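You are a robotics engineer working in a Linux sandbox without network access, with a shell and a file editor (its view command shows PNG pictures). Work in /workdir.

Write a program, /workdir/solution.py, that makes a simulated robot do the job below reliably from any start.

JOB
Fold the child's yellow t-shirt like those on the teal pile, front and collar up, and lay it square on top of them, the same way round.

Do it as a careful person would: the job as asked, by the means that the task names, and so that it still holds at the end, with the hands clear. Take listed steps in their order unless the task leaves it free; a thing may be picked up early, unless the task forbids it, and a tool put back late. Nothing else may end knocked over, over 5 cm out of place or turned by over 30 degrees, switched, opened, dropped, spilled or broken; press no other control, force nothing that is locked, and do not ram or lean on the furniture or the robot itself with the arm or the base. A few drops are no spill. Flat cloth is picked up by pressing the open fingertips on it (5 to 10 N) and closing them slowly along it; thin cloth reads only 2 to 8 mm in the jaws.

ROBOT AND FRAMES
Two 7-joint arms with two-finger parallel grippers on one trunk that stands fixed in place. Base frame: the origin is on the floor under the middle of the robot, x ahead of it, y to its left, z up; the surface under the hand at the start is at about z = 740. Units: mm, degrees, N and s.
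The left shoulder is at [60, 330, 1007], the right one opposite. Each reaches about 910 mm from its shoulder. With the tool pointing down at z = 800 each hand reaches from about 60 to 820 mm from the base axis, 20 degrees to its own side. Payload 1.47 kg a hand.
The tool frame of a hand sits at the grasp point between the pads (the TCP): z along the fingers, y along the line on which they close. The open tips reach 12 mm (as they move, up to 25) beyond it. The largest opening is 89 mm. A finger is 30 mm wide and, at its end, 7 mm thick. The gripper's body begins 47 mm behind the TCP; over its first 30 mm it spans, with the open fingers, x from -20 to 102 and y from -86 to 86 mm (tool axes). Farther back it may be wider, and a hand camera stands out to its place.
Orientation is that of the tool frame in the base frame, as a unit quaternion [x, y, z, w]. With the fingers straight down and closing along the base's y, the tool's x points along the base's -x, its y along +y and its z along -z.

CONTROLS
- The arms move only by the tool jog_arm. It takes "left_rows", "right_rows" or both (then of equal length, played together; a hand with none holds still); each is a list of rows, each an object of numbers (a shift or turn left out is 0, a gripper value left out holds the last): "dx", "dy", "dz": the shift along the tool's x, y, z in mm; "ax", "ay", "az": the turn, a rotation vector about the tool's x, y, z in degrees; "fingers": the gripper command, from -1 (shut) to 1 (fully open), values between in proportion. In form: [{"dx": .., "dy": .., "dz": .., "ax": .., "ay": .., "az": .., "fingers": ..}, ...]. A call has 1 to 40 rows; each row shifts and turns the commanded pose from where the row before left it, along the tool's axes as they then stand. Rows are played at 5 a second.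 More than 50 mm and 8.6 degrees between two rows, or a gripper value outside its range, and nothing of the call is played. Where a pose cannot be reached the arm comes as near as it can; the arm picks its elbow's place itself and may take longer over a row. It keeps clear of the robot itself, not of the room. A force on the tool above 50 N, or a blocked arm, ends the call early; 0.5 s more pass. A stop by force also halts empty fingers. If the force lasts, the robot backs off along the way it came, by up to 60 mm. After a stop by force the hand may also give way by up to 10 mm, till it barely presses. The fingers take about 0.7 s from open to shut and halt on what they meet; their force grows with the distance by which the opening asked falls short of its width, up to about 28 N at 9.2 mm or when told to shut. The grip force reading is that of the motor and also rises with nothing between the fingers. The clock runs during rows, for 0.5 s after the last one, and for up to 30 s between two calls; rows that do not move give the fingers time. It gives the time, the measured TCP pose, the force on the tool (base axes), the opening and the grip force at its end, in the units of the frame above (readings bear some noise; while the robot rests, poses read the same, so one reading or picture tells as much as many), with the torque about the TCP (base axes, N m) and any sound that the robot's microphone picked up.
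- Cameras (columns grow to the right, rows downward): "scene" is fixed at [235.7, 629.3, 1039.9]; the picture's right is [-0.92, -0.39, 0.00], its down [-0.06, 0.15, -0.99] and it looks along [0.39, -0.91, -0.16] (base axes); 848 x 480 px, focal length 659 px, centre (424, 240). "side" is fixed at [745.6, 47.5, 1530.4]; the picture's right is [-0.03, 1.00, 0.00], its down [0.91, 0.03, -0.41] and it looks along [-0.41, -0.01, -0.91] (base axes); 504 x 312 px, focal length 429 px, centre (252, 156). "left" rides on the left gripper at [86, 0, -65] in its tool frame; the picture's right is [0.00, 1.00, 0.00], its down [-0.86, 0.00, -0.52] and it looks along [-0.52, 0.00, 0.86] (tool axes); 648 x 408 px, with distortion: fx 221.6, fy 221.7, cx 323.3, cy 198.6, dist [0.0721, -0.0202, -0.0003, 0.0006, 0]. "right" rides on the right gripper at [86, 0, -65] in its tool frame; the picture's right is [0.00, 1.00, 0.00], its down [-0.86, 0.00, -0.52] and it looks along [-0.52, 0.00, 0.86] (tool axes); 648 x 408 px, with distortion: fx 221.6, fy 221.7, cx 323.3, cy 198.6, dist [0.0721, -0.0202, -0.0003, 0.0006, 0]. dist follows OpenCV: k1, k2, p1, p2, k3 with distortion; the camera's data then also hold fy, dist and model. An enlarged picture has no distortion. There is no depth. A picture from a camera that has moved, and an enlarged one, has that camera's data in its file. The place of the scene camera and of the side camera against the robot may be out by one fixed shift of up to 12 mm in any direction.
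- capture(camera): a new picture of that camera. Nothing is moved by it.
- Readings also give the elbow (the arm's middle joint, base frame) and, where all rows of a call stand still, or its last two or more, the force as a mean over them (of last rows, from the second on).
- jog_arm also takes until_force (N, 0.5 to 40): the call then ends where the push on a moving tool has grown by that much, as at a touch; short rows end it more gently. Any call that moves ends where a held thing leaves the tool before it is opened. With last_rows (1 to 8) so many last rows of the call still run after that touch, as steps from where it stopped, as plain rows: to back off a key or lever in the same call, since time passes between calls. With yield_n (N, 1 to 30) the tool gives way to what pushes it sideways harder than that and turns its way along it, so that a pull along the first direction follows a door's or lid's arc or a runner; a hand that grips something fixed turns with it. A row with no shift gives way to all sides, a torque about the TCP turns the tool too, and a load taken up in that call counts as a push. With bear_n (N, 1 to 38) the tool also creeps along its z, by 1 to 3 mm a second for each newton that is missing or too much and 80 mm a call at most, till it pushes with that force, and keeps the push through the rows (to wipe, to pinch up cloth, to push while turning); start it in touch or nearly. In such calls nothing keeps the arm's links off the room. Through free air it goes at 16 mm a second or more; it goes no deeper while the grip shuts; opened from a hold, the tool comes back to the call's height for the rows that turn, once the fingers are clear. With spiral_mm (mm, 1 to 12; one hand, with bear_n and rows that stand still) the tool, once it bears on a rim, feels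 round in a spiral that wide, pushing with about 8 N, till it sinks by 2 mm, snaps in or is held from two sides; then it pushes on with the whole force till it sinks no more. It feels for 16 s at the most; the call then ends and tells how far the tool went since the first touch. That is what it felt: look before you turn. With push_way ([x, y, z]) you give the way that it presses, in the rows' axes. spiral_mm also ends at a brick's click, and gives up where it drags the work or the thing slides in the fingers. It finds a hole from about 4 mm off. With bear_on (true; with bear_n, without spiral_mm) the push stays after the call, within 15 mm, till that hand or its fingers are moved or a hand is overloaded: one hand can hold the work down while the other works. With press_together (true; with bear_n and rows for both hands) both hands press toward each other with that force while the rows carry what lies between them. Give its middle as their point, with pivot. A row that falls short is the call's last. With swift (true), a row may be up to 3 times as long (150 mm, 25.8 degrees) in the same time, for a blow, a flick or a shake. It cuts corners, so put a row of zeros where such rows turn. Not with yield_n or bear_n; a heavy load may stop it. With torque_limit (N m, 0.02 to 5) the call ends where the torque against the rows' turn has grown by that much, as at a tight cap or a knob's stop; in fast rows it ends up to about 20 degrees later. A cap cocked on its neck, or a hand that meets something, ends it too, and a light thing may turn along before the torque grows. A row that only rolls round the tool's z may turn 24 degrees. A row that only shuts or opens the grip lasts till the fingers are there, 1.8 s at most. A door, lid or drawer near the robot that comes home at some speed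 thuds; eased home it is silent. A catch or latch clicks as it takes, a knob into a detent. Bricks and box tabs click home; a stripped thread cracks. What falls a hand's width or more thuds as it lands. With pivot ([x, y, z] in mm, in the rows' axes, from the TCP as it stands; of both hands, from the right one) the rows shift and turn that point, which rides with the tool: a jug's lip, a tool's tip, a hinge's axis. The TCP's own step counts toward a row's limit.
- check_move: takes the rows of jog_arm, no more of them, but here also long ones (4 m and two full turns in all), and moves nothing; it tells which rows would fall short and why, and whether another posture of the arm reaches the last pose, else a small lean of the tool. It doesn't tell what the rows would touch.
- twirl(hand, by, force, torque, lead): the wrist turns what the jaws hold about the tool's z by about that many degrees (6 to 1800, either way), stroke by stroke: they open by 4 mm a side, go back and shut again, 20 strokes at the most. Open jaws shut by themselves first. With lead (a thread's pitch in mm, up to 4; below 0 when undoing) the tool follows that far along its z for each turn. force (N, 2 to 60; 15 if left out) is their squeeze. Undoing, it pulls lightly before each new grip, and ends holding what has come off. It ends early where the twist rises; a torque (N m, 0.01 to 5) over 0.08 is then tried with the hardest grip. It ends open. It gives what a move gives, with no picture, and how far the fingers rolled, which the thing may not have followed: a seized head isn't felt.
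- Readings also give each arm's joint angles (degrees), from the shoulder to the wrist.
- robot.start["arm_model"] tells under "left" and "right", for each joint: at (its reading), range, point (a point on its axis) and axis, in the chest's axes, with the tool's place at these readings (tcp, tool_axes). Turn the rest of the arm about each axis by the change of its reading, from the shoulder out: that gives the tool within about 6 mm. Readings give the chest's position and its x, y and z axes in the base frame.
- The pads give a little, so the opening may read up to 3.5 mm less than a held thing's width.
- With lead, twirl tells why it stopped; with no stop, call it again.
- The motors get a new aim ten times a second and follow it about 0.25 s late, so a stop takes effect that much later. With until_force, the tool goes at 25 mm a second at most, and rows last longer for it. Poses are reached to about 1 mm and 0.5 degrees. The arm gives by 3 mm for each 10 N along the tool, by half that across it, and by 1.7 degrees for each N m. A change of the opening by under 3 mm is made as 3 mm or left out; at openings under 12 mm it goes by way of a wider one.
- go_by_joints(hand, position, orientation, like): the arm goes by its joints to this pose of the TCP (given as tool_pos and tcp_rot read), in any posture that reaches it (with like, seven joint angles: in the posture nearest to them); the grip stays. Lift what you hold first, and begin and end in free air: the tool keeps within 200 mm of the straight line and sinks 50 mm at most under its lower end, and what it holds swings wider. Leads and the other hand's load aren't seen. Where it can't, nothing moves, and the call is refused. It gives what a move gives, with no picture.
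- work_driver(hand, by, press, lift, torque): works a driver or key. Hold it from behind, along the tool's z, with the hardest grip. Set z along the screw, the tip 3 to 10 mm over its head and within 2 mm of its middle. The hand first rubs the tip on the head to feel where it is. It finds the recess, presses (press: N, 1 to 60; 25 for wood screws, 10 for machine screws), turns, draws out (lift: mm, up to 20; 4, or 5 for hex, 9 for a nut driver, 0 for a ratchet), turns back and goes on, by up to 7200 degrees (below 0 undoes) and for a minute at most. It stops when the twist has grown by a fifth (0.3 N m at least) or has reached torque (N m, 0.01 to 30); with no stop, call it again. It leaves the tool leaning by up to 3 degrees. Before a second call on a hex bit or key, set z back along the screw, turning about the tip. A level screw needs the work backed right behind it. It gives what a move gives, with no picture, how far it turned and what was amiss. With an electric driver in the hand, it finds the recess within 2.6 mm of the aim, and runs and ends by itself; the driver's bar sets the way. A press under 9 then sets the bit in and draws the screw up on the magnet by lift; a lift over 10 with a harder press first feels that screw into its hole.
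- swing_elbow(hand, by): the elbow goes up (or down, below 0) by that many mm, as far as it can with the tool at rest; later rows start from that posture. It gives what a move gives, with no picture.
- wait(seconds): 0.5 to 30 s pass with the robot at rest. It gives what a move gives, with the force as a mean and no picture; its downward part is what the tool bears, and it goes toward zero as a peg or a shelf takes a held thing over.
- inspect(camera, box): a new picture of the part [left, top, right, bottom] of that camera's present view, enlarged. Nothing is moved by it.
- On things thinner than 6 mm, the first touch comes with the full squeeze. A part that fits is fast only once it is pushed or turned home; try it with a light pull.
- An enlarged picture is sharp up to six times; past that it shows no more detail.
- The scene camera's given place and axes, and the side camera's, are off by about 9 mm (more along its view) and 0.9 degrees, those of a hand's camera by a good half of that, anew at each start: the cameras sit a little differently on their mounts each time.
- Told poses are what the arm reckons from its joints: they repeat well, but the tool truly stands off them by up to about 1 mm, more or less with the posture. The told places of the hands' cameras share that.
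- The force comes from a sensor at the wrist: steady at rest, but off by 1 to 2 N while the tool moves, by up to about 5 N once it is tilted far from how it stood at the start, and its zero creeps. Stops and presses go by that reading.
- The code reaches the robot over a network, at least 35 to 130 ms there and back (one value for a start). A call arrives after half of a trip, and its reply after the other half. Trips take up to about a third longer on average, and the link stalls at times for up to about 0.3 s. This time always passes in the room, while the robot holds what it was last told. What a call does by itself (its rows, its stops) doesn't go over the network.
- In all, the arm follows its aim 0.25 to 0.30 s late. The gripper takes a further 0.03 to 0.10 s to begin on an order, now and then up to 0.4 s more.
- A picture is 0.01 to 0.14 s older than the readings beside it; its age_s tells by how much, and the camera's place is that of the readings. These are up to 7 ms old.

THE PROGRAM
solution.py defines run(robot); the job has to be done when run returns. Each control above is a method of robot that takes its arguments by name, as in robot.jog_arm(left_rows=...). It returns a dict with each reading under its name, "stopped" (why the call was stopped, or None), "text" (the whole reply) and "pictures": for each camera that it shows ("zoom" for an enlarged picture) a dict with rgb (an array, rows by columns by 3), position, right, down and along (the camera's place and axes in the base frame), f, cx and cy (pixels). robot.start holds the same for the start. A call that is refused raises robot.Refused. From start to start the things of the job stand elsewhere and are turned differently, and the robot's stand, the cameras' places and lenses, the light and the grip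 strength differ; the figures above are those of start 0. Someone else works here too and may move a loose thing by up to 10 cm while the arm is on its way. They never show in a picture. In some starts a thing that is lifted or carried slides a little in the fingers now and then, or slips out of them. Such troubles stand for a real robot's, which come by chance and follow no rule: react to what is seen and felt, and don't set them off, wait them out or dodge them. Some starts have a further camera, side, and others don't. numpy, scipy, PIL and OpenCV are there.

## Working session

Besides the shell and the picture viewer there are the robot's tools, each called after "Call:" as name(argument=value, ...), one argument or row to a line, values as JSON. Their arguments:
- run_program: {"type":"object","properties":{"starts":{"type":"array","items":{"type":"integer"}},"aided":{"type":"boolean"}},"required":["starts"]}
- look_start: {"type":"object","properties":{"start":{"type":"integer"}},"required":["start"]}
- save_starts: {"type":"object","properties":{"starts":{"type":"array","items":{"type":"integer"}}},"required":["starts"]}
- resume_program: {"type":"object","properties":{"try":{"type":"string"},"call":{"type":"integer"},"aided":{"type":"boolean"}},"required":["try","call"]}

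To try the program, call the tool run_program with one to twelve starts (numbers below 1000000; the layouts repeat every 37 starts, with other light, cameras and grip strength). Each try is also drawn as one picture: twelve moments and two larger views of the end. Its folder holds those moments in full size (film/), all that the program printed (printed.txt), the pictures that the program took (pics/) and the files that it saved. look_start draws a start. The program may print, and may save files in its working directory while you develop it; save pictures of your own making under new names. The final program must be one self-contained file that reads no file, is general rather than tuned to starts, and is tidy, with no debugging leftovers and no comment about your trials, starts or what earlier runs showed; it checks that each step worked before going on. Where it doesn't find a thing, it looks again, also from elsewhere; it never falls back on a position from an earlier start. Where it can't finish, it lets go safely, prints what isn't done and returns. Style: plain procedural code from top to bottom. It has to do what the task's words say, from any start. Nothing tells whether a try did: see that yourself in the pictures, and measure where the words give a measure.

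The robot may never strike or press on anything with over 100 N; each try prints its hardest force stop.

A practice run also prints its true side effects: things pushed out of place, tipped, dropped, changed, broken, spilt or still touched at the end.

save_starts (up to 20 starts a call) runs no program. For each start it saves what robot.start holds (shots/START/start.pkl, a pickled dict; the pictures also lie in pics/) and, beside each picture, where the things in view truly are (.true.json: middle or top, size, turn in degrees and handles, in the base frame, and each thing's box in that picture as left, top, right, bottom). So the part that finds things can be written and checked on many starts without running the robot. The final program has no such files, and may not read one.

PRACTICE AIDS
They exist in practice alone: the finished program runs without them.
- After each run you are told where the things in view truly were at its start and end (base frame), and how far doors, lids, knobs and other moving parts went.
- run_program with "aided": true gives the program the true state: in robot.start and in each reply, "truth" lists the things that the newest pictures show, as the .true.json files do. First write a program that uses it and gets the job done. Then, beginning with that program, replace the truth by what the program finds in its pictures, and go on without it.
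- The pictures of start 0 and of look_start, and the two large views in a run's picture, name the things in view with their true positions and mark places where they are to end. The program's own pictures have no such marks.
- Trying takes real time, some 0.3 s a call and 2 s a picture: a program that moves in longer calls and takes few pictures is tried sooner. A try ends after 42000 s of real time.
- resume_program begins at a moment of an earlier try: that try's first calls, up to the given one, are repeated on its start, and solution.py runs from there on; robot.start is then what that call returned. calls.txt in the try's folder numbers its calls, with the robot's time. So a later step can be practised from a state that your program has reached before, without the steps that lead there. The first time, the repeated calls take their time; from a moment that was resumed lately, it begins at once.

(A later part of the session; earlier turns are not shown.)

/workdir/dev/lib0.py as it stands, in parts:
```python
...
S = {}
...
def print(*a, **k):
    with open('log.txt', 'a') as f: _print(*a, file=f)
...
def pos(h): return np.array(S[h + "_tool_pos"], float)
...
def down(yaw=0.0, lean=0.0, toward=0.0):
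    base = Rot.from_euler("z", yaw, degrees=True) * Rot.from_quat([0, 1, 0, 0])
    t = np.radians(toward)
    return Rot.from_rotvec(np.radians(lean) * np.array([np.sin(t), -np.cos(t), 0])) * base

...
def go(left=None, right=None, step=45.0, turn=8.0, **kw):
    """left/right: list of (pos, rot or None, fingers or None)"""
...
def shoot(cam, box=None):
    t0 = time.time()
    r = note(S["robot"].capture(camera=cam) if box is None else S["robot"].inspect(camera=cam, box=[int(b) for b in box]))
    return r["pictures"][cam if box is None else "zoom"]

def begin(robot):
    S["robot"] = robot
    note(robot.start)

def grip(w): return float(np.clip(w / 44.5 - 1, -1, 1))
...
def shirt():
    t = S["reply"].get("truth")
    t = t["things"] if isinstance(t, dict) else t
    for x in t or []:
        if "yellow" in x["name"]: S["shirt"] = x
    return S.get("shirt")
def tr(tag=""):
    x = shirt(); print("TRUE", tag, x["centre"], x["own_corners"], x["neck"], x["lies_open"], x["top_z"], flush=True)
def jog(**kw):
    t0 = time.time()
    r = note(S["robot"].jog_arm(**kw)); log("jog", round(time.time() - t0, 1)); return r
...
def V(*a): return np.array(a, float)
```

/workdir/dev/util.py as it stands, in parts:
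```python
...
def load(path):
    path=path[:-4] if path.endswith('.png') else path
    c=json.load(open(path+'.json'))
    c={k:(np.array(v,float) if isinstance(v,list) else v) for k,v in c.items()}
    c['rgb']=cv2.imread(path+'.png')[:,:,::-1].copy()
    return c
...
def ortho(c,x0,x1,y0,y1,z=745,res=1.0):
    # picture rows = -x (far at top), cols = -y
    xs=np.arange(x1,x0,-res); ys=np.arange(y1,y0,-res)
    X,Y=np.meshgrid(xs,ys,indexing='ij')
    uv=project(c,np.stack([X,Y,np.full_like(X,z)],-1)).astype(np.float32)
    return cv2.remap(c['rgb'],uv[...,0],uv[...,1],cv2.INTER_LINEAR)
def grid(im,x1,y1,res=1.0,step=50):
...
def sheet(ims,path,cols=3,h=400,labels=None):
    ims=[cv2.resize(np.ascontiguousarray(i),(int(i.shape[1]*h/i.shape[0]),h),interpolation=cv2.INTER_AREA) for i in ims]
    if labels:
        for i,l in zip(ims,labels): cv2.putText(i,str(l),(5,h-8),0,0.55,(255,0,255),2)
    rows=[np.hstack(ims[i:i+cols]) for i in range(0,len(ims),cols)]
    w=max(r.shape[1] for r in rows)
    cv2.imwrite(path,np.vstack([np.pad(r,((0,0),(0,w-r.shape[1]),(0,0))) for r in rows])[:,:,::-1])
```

```bash
cd /workdir; R=runs/005_start0; cut -c1-190 $R/log.txt; ls $R/pics | grep png | tr '\n' ' '; python3 -c "
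import sys;sys.path.insert(0,'dev')
from util import *
fs=sorted(glob.glob('$R/pics/*.png'))
sel=[f for f in fs if 'zoom' in f]+[f for f in fs if 'left' in f][-4:-1]+[f for f in fs if 'scene' in f][-1:]+[f for f in fs if 'side' in f][-1:]+[f for f in fs if 'right' in f][-1:]
sheet([load(f)['rgb'] for f in sel],'view/a.png',3,340,[f[-12:-4] for f in sel])
"
```

```text
TRUE  [646.0, 77.0, 747.0] [[445.0, 218.0, 742.0], [458.0, -85.0, 745.0], [724.0, -150.0, 741.0], [715.0, 258.0, 761.0]] [644.0, 79.0, 742.0] 0.69 774.0
go 12 2.0613677501678467 | t 29.4 L [329.9, 298.8, 799.6] 40.0 [0.1, 0.0, 0.4] R [329.7, -151.2, 799.7] 40.0 [0.4, -0.4, 0.4] None []
go 2 1.5963287353515625 | t 31.8 L [330.5, 299.0, 764.2] 40.0 [-0.6, 0.1, 2.3] R [329.9, -151.1, 800.0] 40.0 [-0.2, -0.4, 0.5] stopped in row 2 (left hand): the force on the tool changed by 
go 2 1.4733669757843018 | t 34.2 L [330.5, 299.1, 764.2] 40.0 [-0.2, -0.2, 0.4] R [331.0, -150.5, 763.9] 40.0 [0.3, -0.8, 1.7] stopped in row 2 (right hand): the force on the tool changed by
touch 764.32 764.41
go 6 3.142885208129883 | t 36.0 L [456.4, 197.0, 766.5] 40.0 [0.7, -0.2, 2.3] R [480.8, -64.4, 766.4] 40.0 [0.4, -0.5, 2.7] None []
jog 60.3 | t 43.3 L [457.0, 197.2, 767.1] 4.7 [0.3, -0.5, 5.8] R [480.7, -63.5, 767.1] 5.7 [0.2, 0.4, 4.6] None []
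TRUE pinched [638.0, 76.0, 747.0] [[454.0, 221.0, 743.0], [482.0, -82.0, 741.0], [724.0, -151.0, 741.0], [714.0, 259.0, 761.0]] [639.0, 81.0, 742.0] 0.66 773.0
go 3 10.939528226852417 | t 45.0 L [468.7, 198.0, 858.1] 4.4 [0.0, -0.3, 0.1] R [468.8, -65.1, 857.8] 5.7 [0.2, -0.2, 0.2] None []
TRUE up [617.0, 69.0, 764.0] [[467.0, 222.0, 834.0], [470.0, -84.0, 831.0], [710.0, -159.0, 741.0], [703.0, 254.0, 761.0]] [620.0, 76.0, 742.0] 0.61 851.0
go 9 18.73258090019226 | t 47.9 L [429.5, 196.4, 1239.0] 4.4 [-0.3, -0.3, 0.3] R [430.9, -63.2, 1239.7] 5.7 [-0.2, 0.2, 0.2] None []
TRUE hang [437.0, 62.0, 1016.0] [[428.0, 220.0, 1215.0], [431.0, -82.0, 1213.0], [419.0, -96.0, 892.0], [411.0, 225.0, 899.0]] [431.0, 47.0, 816.0] 0.14 1232.0
go 23 46.07955288887024 | t 54.0 L [698.3, 198.9, 772.1] 4.4 [-0.6, 0.0, 0.4] R [697.5, -63.3, 771.5] 5.7 [-0.4, 0.0, 0.3] None []
TRUE laid [509.0, 61.0, 746.0] [[696.0, 223.0, 749.0], [697.0, -82.0, 746.0], [462.0, -118.0, 741.0], [393.0, 261.0, 750.0]] [310.0, 47.0, 744.0] 0.84 775.0
go 16 15.346306800842285 | t 58.3 L [399.9, 378.9, 1099.8] 88.9 [0.0, -0.2, 0.4] R [380.8, 18.3, 1130.2] 88.9 [0.6, -0.2, -0.3] None []
TRUE free [509.0, 61.0, 746.0] [[692.0, 217.0, 760.0], [688.0, -78.0, 758.0], [462.0, -118.0, 741.0], [393.0, 261.0, 750.0]] [310.0, 47.0, 744.0] 0.85 775.0
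022_left.png 023_left.png 030_scene.png 031_zoom.png 032_scene.png 033_zoom.png 036_scene.png 037_zoom.png 038_scene.png 039_zoom.png 040_left.png 041_right.png 043_scene.png 044_zoom.png 045_scene.png 046_zoom.png 047_left.png 048_right.png 050_scene.png 051_left.png 052_right.png 055_side.png 057_side.png 058_right.png 059_left.png 
```

View /workdir/view/a.png

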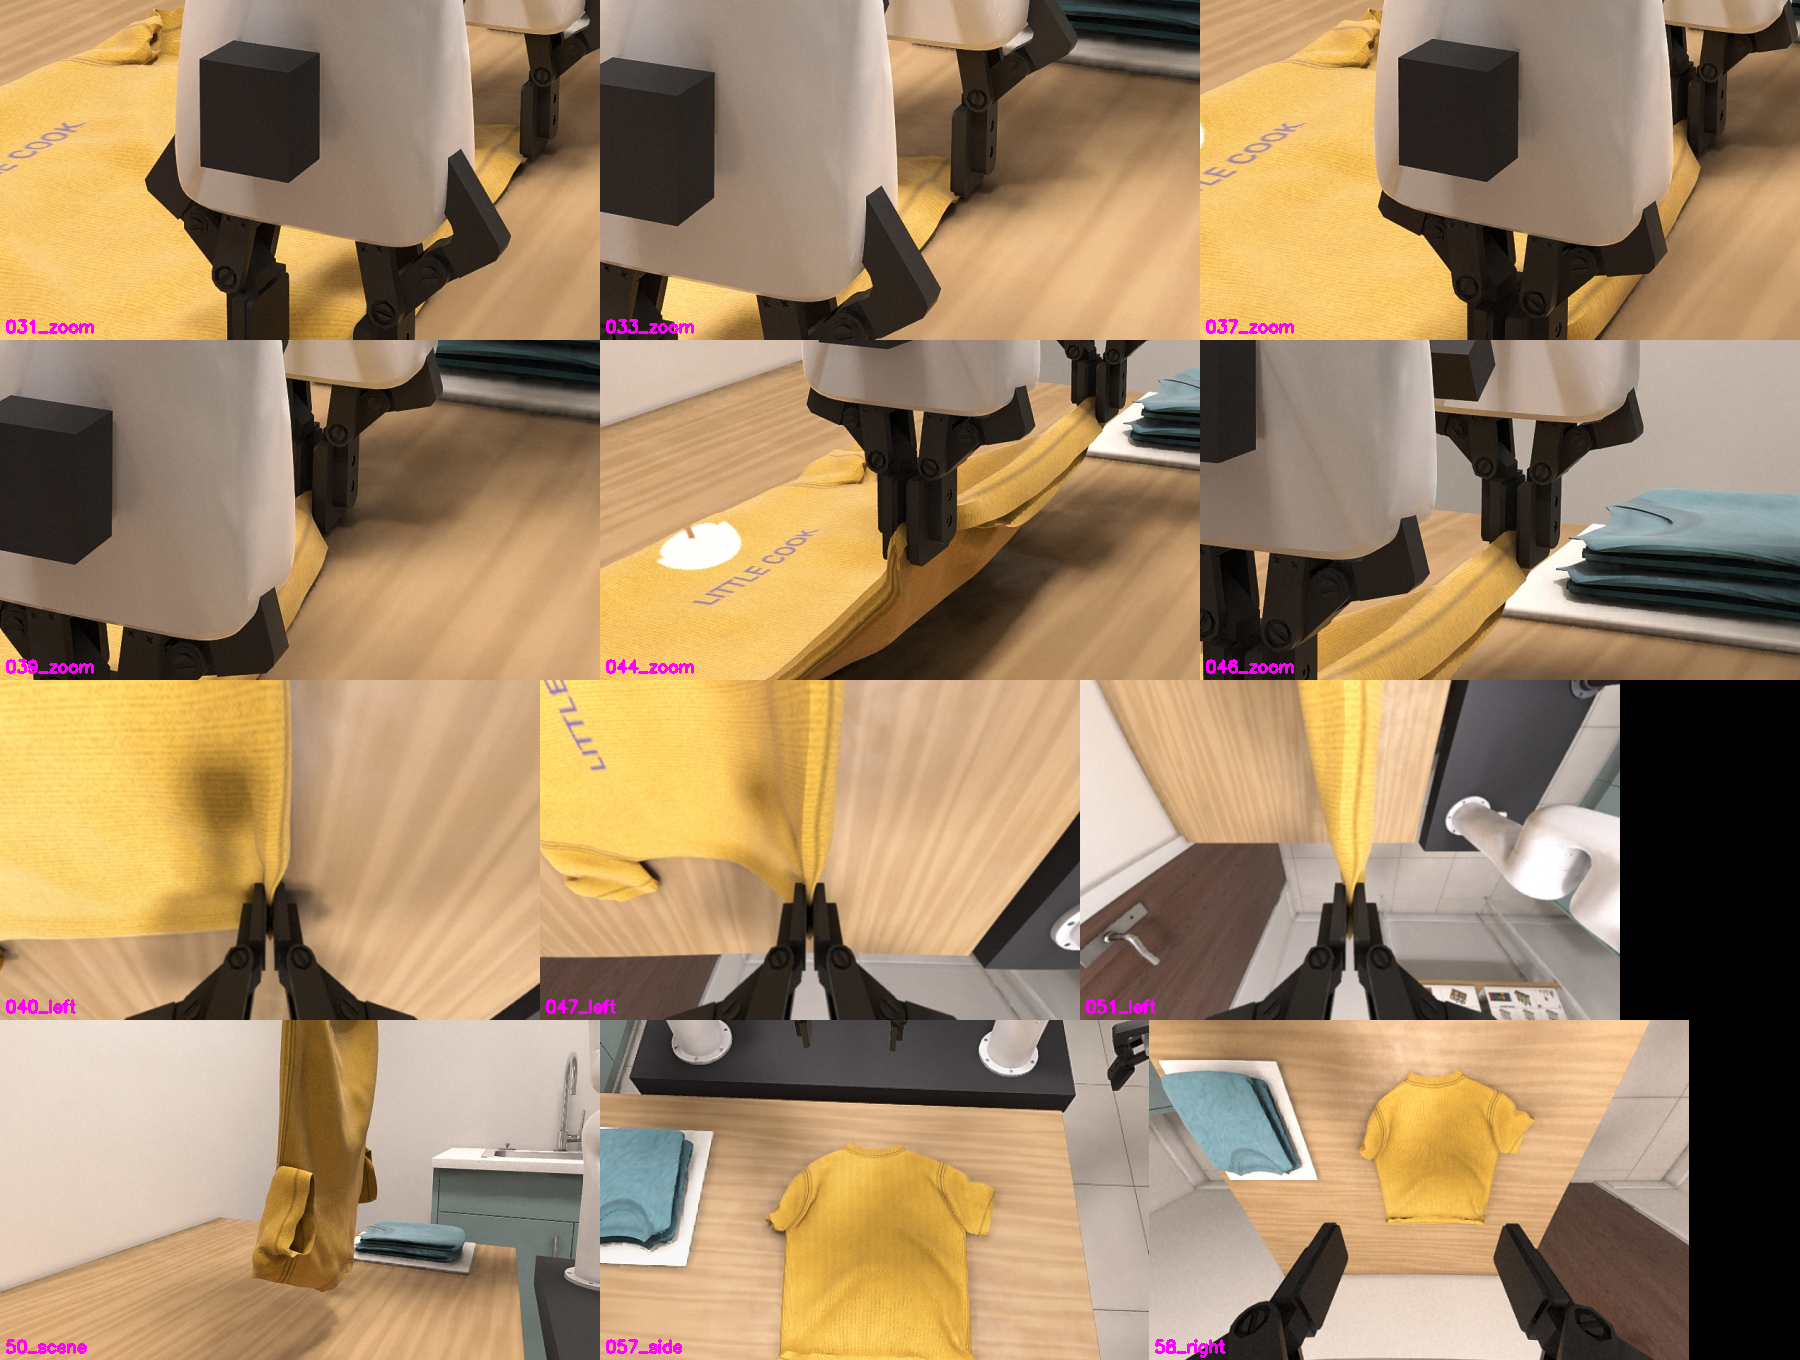

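```bash
cd /workdir; R=runs/005_start0; python3 -c "
import sys;sys.path.insert(0,'dev')
from util import *
ims=[grid(ortho(load('$R/pics/'+n),250,780,-230,350,745,0.7),780,350,0.7) for n in ('057_side','058_right')]
sheet(ims,'view/a.png',2,757)
"; ls $R/film
```

```text
00_0s.png
01_12s.png
02_22s.png
03_29s.png
04_36s.png
05_36s.png
06_43s.png
07_43s.png
08_45s.png
09_45s.png
10_54s.png
11_59s.png
```

View /workdir/view/a.png

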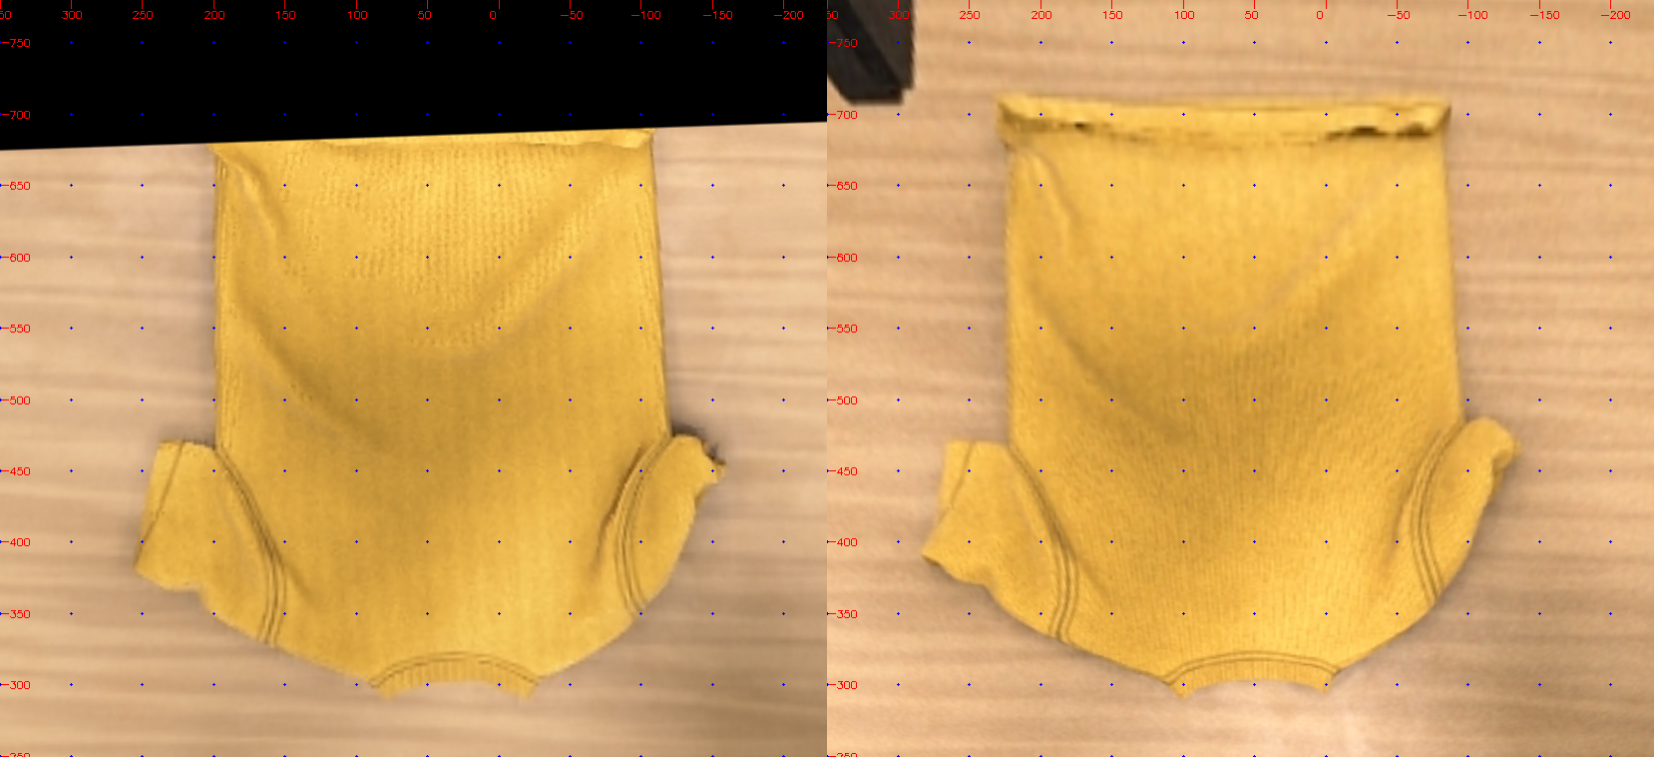

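```bash
cd /workdir; tail -4 runs/005_start0/calls.txt; cat > dev/e4.py <<'E'
ZT = 764.3
def warn(r):
    for l in r["text"].split("\n"):
        if "reach" in l or "short" in l or "stopped" in l or "clear" in l: print("   !!", l[:260])
def close(hands, w, n=4, hold=2):
    rows = [{"dz": 0.02, "fingers": grip(w * (1 - (i + 1) / n))} for i in range(n)] + [{"dz": 0.02}] * hold
    return jog(**{h + "_rows": rows for h in hands})
def fold(P, w, yaw, l0, l1, tag, zend=8, k=0.7):
    """P: hand -> (start, end); leans are (angle, toward) per hand"""
    def R(h, f): return down(yaw[h], l0[h][0] + f * (l1[h][0] - l0[h][0]), l0[h][1])
    def dz(h): return 15 * abs(np.sin(np.radians(l0[h][0]))) - 24 * (1 - np.cos(np.radians(l0[h][0])))
    def tcp(h, xy, z, f): return V(xy[0], xy[1], z + ZT - 24) - R(h, f).apply([0, 0, 24])
    warn(go(**{h: [(tcp(h, P[h][0], 70, 0), R(h, 0), grip(w))] for h in P}))
    warn(go(**{h: [(tcp(h, P[h][0], 12, 0),), (tcp(h, P[h][0], -0.5 + 15 * abs(np.sin(np.radians(l0[h][0]))), 0),)] for h in P}))
    close(P, w); tr(tag + " pinched")
    shoot("left"); shoot("right")
    way = {}
    for h, (a, b) in P.items():
        a, b = V(*a), V(*b); d = np.linalg.norm(b - a) / 2
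        way[h] = []
        for th in np.radians([30, 60, 90, 120, 150, 180]):
            f = (1 - np.cos(th)) / 2
            way[h].append((tcp(h, a + (b - a) * f, k * d * np.sin(th) + zend * min(1, th), f), R(h, f)))
    warn(go(step=30, **way))
    shoot("scene"); shoot("left"); shoot("right"); tr(tag + " laid")
    rows = [{"dz": 0.02, "fingers": grip(w * (i + 1) / 2)} for i in range(2)] + [{"dz": 0.02}] * 2 + [{"dz": -15}, {"dz": -30}, {"dz": -30}]
    jog(**{h + "_rows": rows for h in P})
def look(tag):
    warn(go(left=([400, 380, 1100], down(0), 1), right=([380, 20, 1130], down(0), 1)))
    shoot("side"); shoot("right", [170, 30, 500, 260]); tr(tag)

def run(robot):
    begin(robot)
    var = list(robot.start["pictures"])[0]
    print("variant", var, time.time())
    w = 26
    if var == "left":
        yaw = dict(left=0, right=0); z = dict(left=(0, 0), right=(0, 0))
        fold(dict(left=((655, 212), (655, 100)), right=((410, 235), (410, 70))), w, yaw, z, z, "L")
        look("L")
        fold(dict(left=((420, -95), (420, 25)), right=((655, -76), (655, 25))), w, yaw, z, z, "R")
        look("R")
    else:
        yaw = dict(left=90, right=-90); z = dict(left=(0, 90), right=(0, 90)); e = dict(left=(25, 90), right=(25, 90))
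        fold(dict(left=((655, 208), (655, 104)), right=((410, 235), (410, 70))), w, yaw, z, e, "L")
        look("L")
        e = dict(left=(-25, 90), right=(-25, 90))
        fold(dict(left=((420, -95), (420, 25)), right=((655, -72), (655, 21))), w, yaw, z, e, "R")
        look("R")
    print("end", time.time())
E
cat dev/lib0.py dev/e4.py > solution.py
```

```text
48 58.3 s jog_arm
49 58.4 s capture
50 58.5 s capture
51 58.5 s capture
```

Call:
resume_program(
  try="005_start0",
  call=51,
  aided=true,
)

```text
start 0: the program ran to its end; ended at 101 s after 26 calls; force stops 0; side effects: none; picture: runs/006_start0/film.png
truly, at the start (base frame, mm): yellow t-shirt middle [474.0, 54.0, 772.0], its own corners (two of the hem, then the upper outer ends) [[395.0, 50.0, 741.0], [467.0, 59.0, 741.0], [523.0, -44.0, 741.0], [419.0, 131.0, 741.0]], the middle of its top edge [558.0, 32.0, 745.0], 20% lying open; folded teal t-shirt middle [416.0, -385.0, 779.0], turned -89.0 degrees; folded teal t-shirt middle [426.0, -380.0, 758.0], turned -91.0 degrees; linen board middle [421.0, -380.0, 744.0], turned -90.0 degrees
truly, at the end (base frame, mm): yellow t-shirt middle [510.0, 43.0, 748.0], its own corners (two of the hem, then the upper outer ends) [[710.0, 94.0, 747.0], [688.0, -70.0, 759.0], [444.0, -110.0, 741.0], [394.0, 98.0, 756.0]], the middle of its top edge [312.0, 51.0, 744.0], 66% lying open
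```

Call:
resume_program(
  try="005_start0",
  call=50,
  aided=true,
)

```text
start 0: the program ran to its end; ended at 99 s after 26 calls; force stops 0; side effects: none; picture: runs/007_start0/film.png
truly, at the start (base frame, mm): yellow t-shirt middle [474.0, 54.0, 772.0], its own corners (two of the hem, then the upper outer ends) [[395.0, 50.0, 741.0], [467.0, 59.0, 741.0], [523.0, -44.0, 741.0], [419.0, 131.0, 741.0]], the middle of its top edge [558.0, 32.0, 745.0], 20% lying open; folded teal t-shirt middle [416.0, -385.0, 779.0], turned -89.0 degrees; folded teal t-shirt middle [426.0, -380.0, 758.0], turned -91.0 degrees; linen board middle [421.0, -380.0, 744.0], turned -90.0 degrees
truly, at the end (base frame, mm): yellow t-shirt middle [511.0, 49.0, 751.0], its own corners (two of the hem, then the upper outer ends) [[699.0, 112.0, 772.0], [703.0, -33.0, 769.0], [434.0, -30.0, 744.0], [399.0, 99.0, 765.0]], the middle of its top edge [314.0, 41.0, 744.0], 47% lying open
```

```bash
cd /workdir; for R in runs/006_start0 runs/007_start0; do cut -c1-200 $R/log.txt | grep -v "^go 2\|^go 1[0-9]"; done;  python3 -c "
import sys;sys.path.insert(0,'dev')
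from util import *
ims=[]
for R in ('runs/006_start0','runs/007_start0'):
    fs=sorted(glob.glob(R+'/pics/*.png'))
    ims+=[grid(ortho(load(f),270,760,-180,300,750,1),760,300,1) for f in fs if 'zoom' in f]
    ims+=[load(f)['rgb'][:,200:700] for f in fs if 'scene' in f]
sheet(ims,'view/a.png',4,490)
"
```

```text
variant left 1798771598.5539432
go 3 7.21084189414978 | t 63.5 L [656.8, 211.0, 767.3] 26.0 [-1.1, 0.4, 5.0] R [410.4, 236.6, 768.6] 26.0 [-0.9, -0.7, 5.7] None []
jog 95.9 | t 70.9 L [656.7, 210.6, 767.2] 2.3 [0.2, -0.8, 4.8] R [410.5, 236.5, 768.2] 3.6 [-0.3, -0.9, 5.6] None []
TRUE L pinched [510.0, 64.0, 745.0] [[694.0, 217.0, 765.0], [687.0, -77.0, 757.0], [462.0, -118.0, 741.0], [394.0, 254.0, 744.0]] [313.0, 51.0, 744.0] 0.85 775.0
TRUE L laid [509.0, 36.0, 747.0] [[712.0, 88.0, 749.0], [687.0, -76.0, 758.0], [462.0, -118.0, 741.0], [394.0, 91.0, 751.0]] [311.0, 49.0, 743.0] 0.67 775.0
jog 38.0 | t 77.4 L [654.6, 101.6, 844.6] 26.5 [-0.2, -0.3, 0.2] R [409.3, 68.0, 844.2] 26.0 [0.5, -0.2, 0.1] None []
TRUE L [509.0, 45.0, 747.0] [[709.0, 98.0, 748.0], [687.0, -65.0, 758.0], [462.0, -118.0, 741.0], [393.0, 101.0, 756.0]] [311.0, 55.0, 744.0] 0.68 774.0
go 3 6.304280519485474 | t 85.0 L [420.1, -96.5, 768.7] 26.0 [-0.6, 1.8, 8.6] R [656.1, -75.0, 767.3] 25.5 [0.2, 0.2, 4.9] None []
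jog 87.3 | t 92.3 L [420.5, -96.4, 768.8] 7.3 [-0.5, 1.5, 7.4] R [655.6, -74.6, 766.6] 0.0 [0.4, 0.0, 3.4] None []
TRUE R pinched [510.0, 41.0, 747.0] [[710.0, 93.0, 747.0], [687.0, -70.0, 759.0], [460.0, -122.0, 741.0], [394.0, 98.0, 756.0]] [313.0, 50.0, 743.0] 0.67 776.0
go 8 20.17189598083496 | t 93.5 L [418.8, -56.1, 805.8] 3.1 [-0.3, 0.1, 0.0] R [655.3, -46.4, 800.7] 0.0 [0.4, -0.7, 0.0] stopped in row 3 (right hand): the held thing left the tool; the commanded pos
   !! stopped in row 3 (right hand): the held thing left the tool; the commanded pose is now the measured one
TRUE R laid [510.0, 46.0, 751.0] [[710.0, 94.0, 747.0], [688.0, -70.0, 759.0], [448.0, -83.0, 757.0], [394.0, 98.0, 756.0]] [312.0, 51.0, 744.0] 0.62 806.0
jog 44.7 | t 96.8 L [419.0, -56.0, 880.5] 26.5 [-0.2, -0.2, 0.1] R [655.4, -46.5, 874.3] 26.0 [0.4, -0.2, -0.1] None []
TRUE R [510.0, 43.0, 748.0] [[710.0, 94.0, 747.0], [688.0, -70.0, 759.0], [444.0, -110.0, 741.0], [394.0, 98.0, 756.0]] [312.0, 51.0, 744.0] 0.66 785.0
end 1798771964.6211064
variant right 1798772165.3507466
go 3 7.442643642425537 | t 63.5 L [657.0, 207.8, 767.7] 26.0 [-1.3, -0.4, 6.0] R [410.5, 235.9, 767.2] 26.0 [0.7, -0.4, 5.3] None []
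jog 33.4 | t 66.3 L [657.2, 208.2, 767.3] 2.1 [0.6, -0.2, 5.1] R [410.4, 236.0, 767.1] 4.4 [0.8, 0.4, 4.7] None []
TRUE L pinched [509.0, 63.0, 745.0] [[678.0, 218.0, 758.0], [688.0, -78.0, 758.0], [462.0, -118.0, 741.0], [409.0, 269.0, 743.0]] [311.0, 49.0, 743.0] 0.85 775.0
TRUE L laid [509.0, 30.0, 748.0] [[684.0, 105.0, 770.0], [688.0, -76.0, 758.0], [462.0, -118.0, 741.0], [409.0, 101.0, 766.0]] [310.0, 46.0, 744.0] 0.62 782.0
jog 46.2 | t 74.2 L [653.9, 62.2, 831.7] 25.5 [-0.5, 0.1, 0.1] R [409.8, 27.7, 834.6] 26.5 [-0.2, 0.7, 2.1] None []
TRUE L [509.0, 30.0, 749.0] [[698.0, 110.0, 772.0], [688.0, -76.0, 758.0], [462.0, -118.0, 741.0], [397.0, 101.0, 765.0]] [310.0, 46.0, 744.0] 0.63 781.0
go 3 6.535208463668823 | t 82.5 L [421.8, -95.5, 768.7] 26.8 [-0.9, 1.4, 8.6] R [655.5, -71.8, 767.5] 26.0 [0.2, -0.4, 6.1] None []
jog 83.9 | t 89.6 L [422.6, -95.9, 769.3] 7.3 [1.8, -0.3, 7.8] R [655.6, -71.5, 767.1] 2.3 [-0.9, -0.7, 6.2] None []
TRUE R pinched [512.0, 30.0, 748.0] [[699.0, 112.0, 772.0], [673.0, -71.0, 760.0], [458.0, -118.0, 741.0], [399.0, 99.0, 765.0]] [314.0, 40.0, 743.0] 0.62 781.0
go 9 21.23577094078064 | t 92.0 L [416.7, 27.2, 787.6] 3.1 [1.5, -0.6, 0.7] R [651.9, 3.9, 795.4] 2.3 [-0.8, -0.9, -1.0] None []
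   !! right hand out of reach, approached as far as the arm can: row 8 (row 8: the arm is stretched; short by 23.0 mm and 5.0 degrees)
TRUE R laid [510.0, 51.0, 752.0] [[699.0, 112.0, 772.0], [689.0, -23.0, 779.0], [433.0, -27.0, 747.0], [399.0, 99.0, 765.0]] [313.0, 42.0, 744.0] 0.46 786.0
jog 18.7 | t 94.9 L [417.3, 32.3, 800.7] 26.5 [0.0, -0.1, 0.2] R [650.5, 5.3, 802.0] 26.5 [0.6, -1.1, -0.7] None []
TRUE R [511.0, 49.0, 751.0] [[699.0, 112.0, 772.0], [703.0, -33.0, 769.0], [434.0, -30.0, 744.0], [399.0, 99.0, 765.0]] [314.0, 41.0, 744.0] 0.47 782.0
end 1798772447.6776092
```

View /workdir/view/a.png

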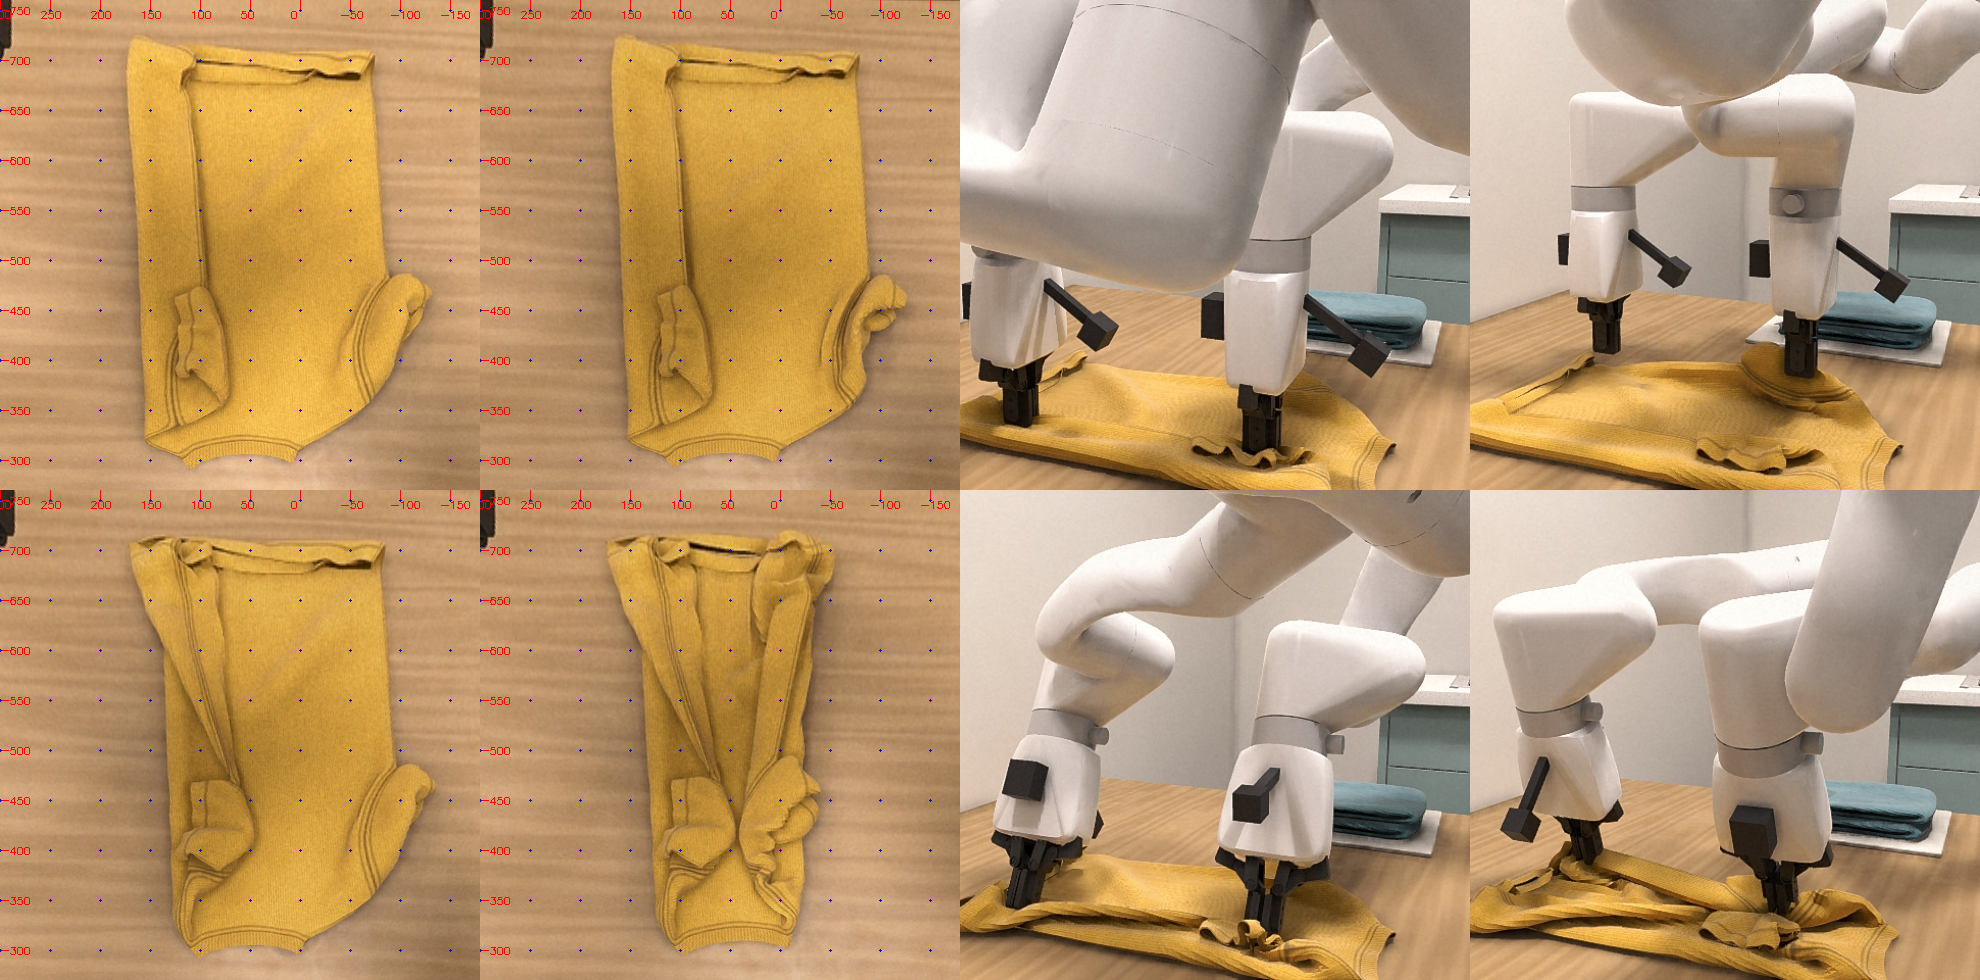

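```bash
cd /workdir; cat > dev/e5.py <<'E'
def warn(r):
    for l in r["text"].split("\n"):
        if "reach" in l or "short" in l or "stopped" in l or "clear" in l: print("   !!", l[:260])
def run(robot):
    begin(robot)
    t = shirt(); c = t["centre"]
    py = c[1] - 430
    warn(go(left=([420, 260, 1150], down(0, 20, 180)), right=([420, -200, 1150], down(0, 20, 180))))
    shoot("left"); shoot("right"); shoot("right", [162, 102, 486, 306])
    warn(go(right=([c[0] - 30, py, 1000], down(0, 25, 180))))
    shoot("right"); shoot("right", [162, 50, 486, 300])
    warn(go(right=([c[0] - 50, py - 40, 980], down(-90, 10, 90))))
    shoot("right")
    warn(go(right=([c[0] - 50, py, 980], down(-179, 10, 0))))
    shoot("right")
    warn(go(left=([330, 250, 900], down(0), grip(26))))
    shoot("left")
    warn(go(left=([330, 250, 775], down(0), grip(26))))
    shoot("left")
    go(left=([330, 250, 750],), until_force=4)
    z = pos("left")[2]
    for name, extra in (("dx.3", {"dx": 0.3}), ("dx.6", {"dx": 0.6}), ("dx1.1", {"dx": 1.1}), ("az.5", {"az": 0.5})):
        go(left=[(V(330, 250, z + 5), None, grip(26)), (V(330, 250, z + 5),), (V(330, 250, z - 1.5),)])
        t0 = S["clock"]
        jog(left_rows=[dict(extra, fingers=grip(26 * (1 - (i + 1) / 4))) for i in range(4)])
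        print(name, S["clock"] - t0)
    shoot("left")
    t0 = S["clock"]
    go(left=[(V(330, 250, z + 5), None, grip(26)), (V(330, 250, z + 5),), (V(330, 250, z - 1.5),)])
    print("go", S["clock"] - t0); t0 = S["clock"]
    jog(left_rows=[dict(fingers=-1)])
    print("single", S["clock"] - t0)
    go(left=(V(330, 250, z + 100), None, 1))
E
cat dev/lib0.py dev/e5.py > solution.py
```

```text
(no output)
```

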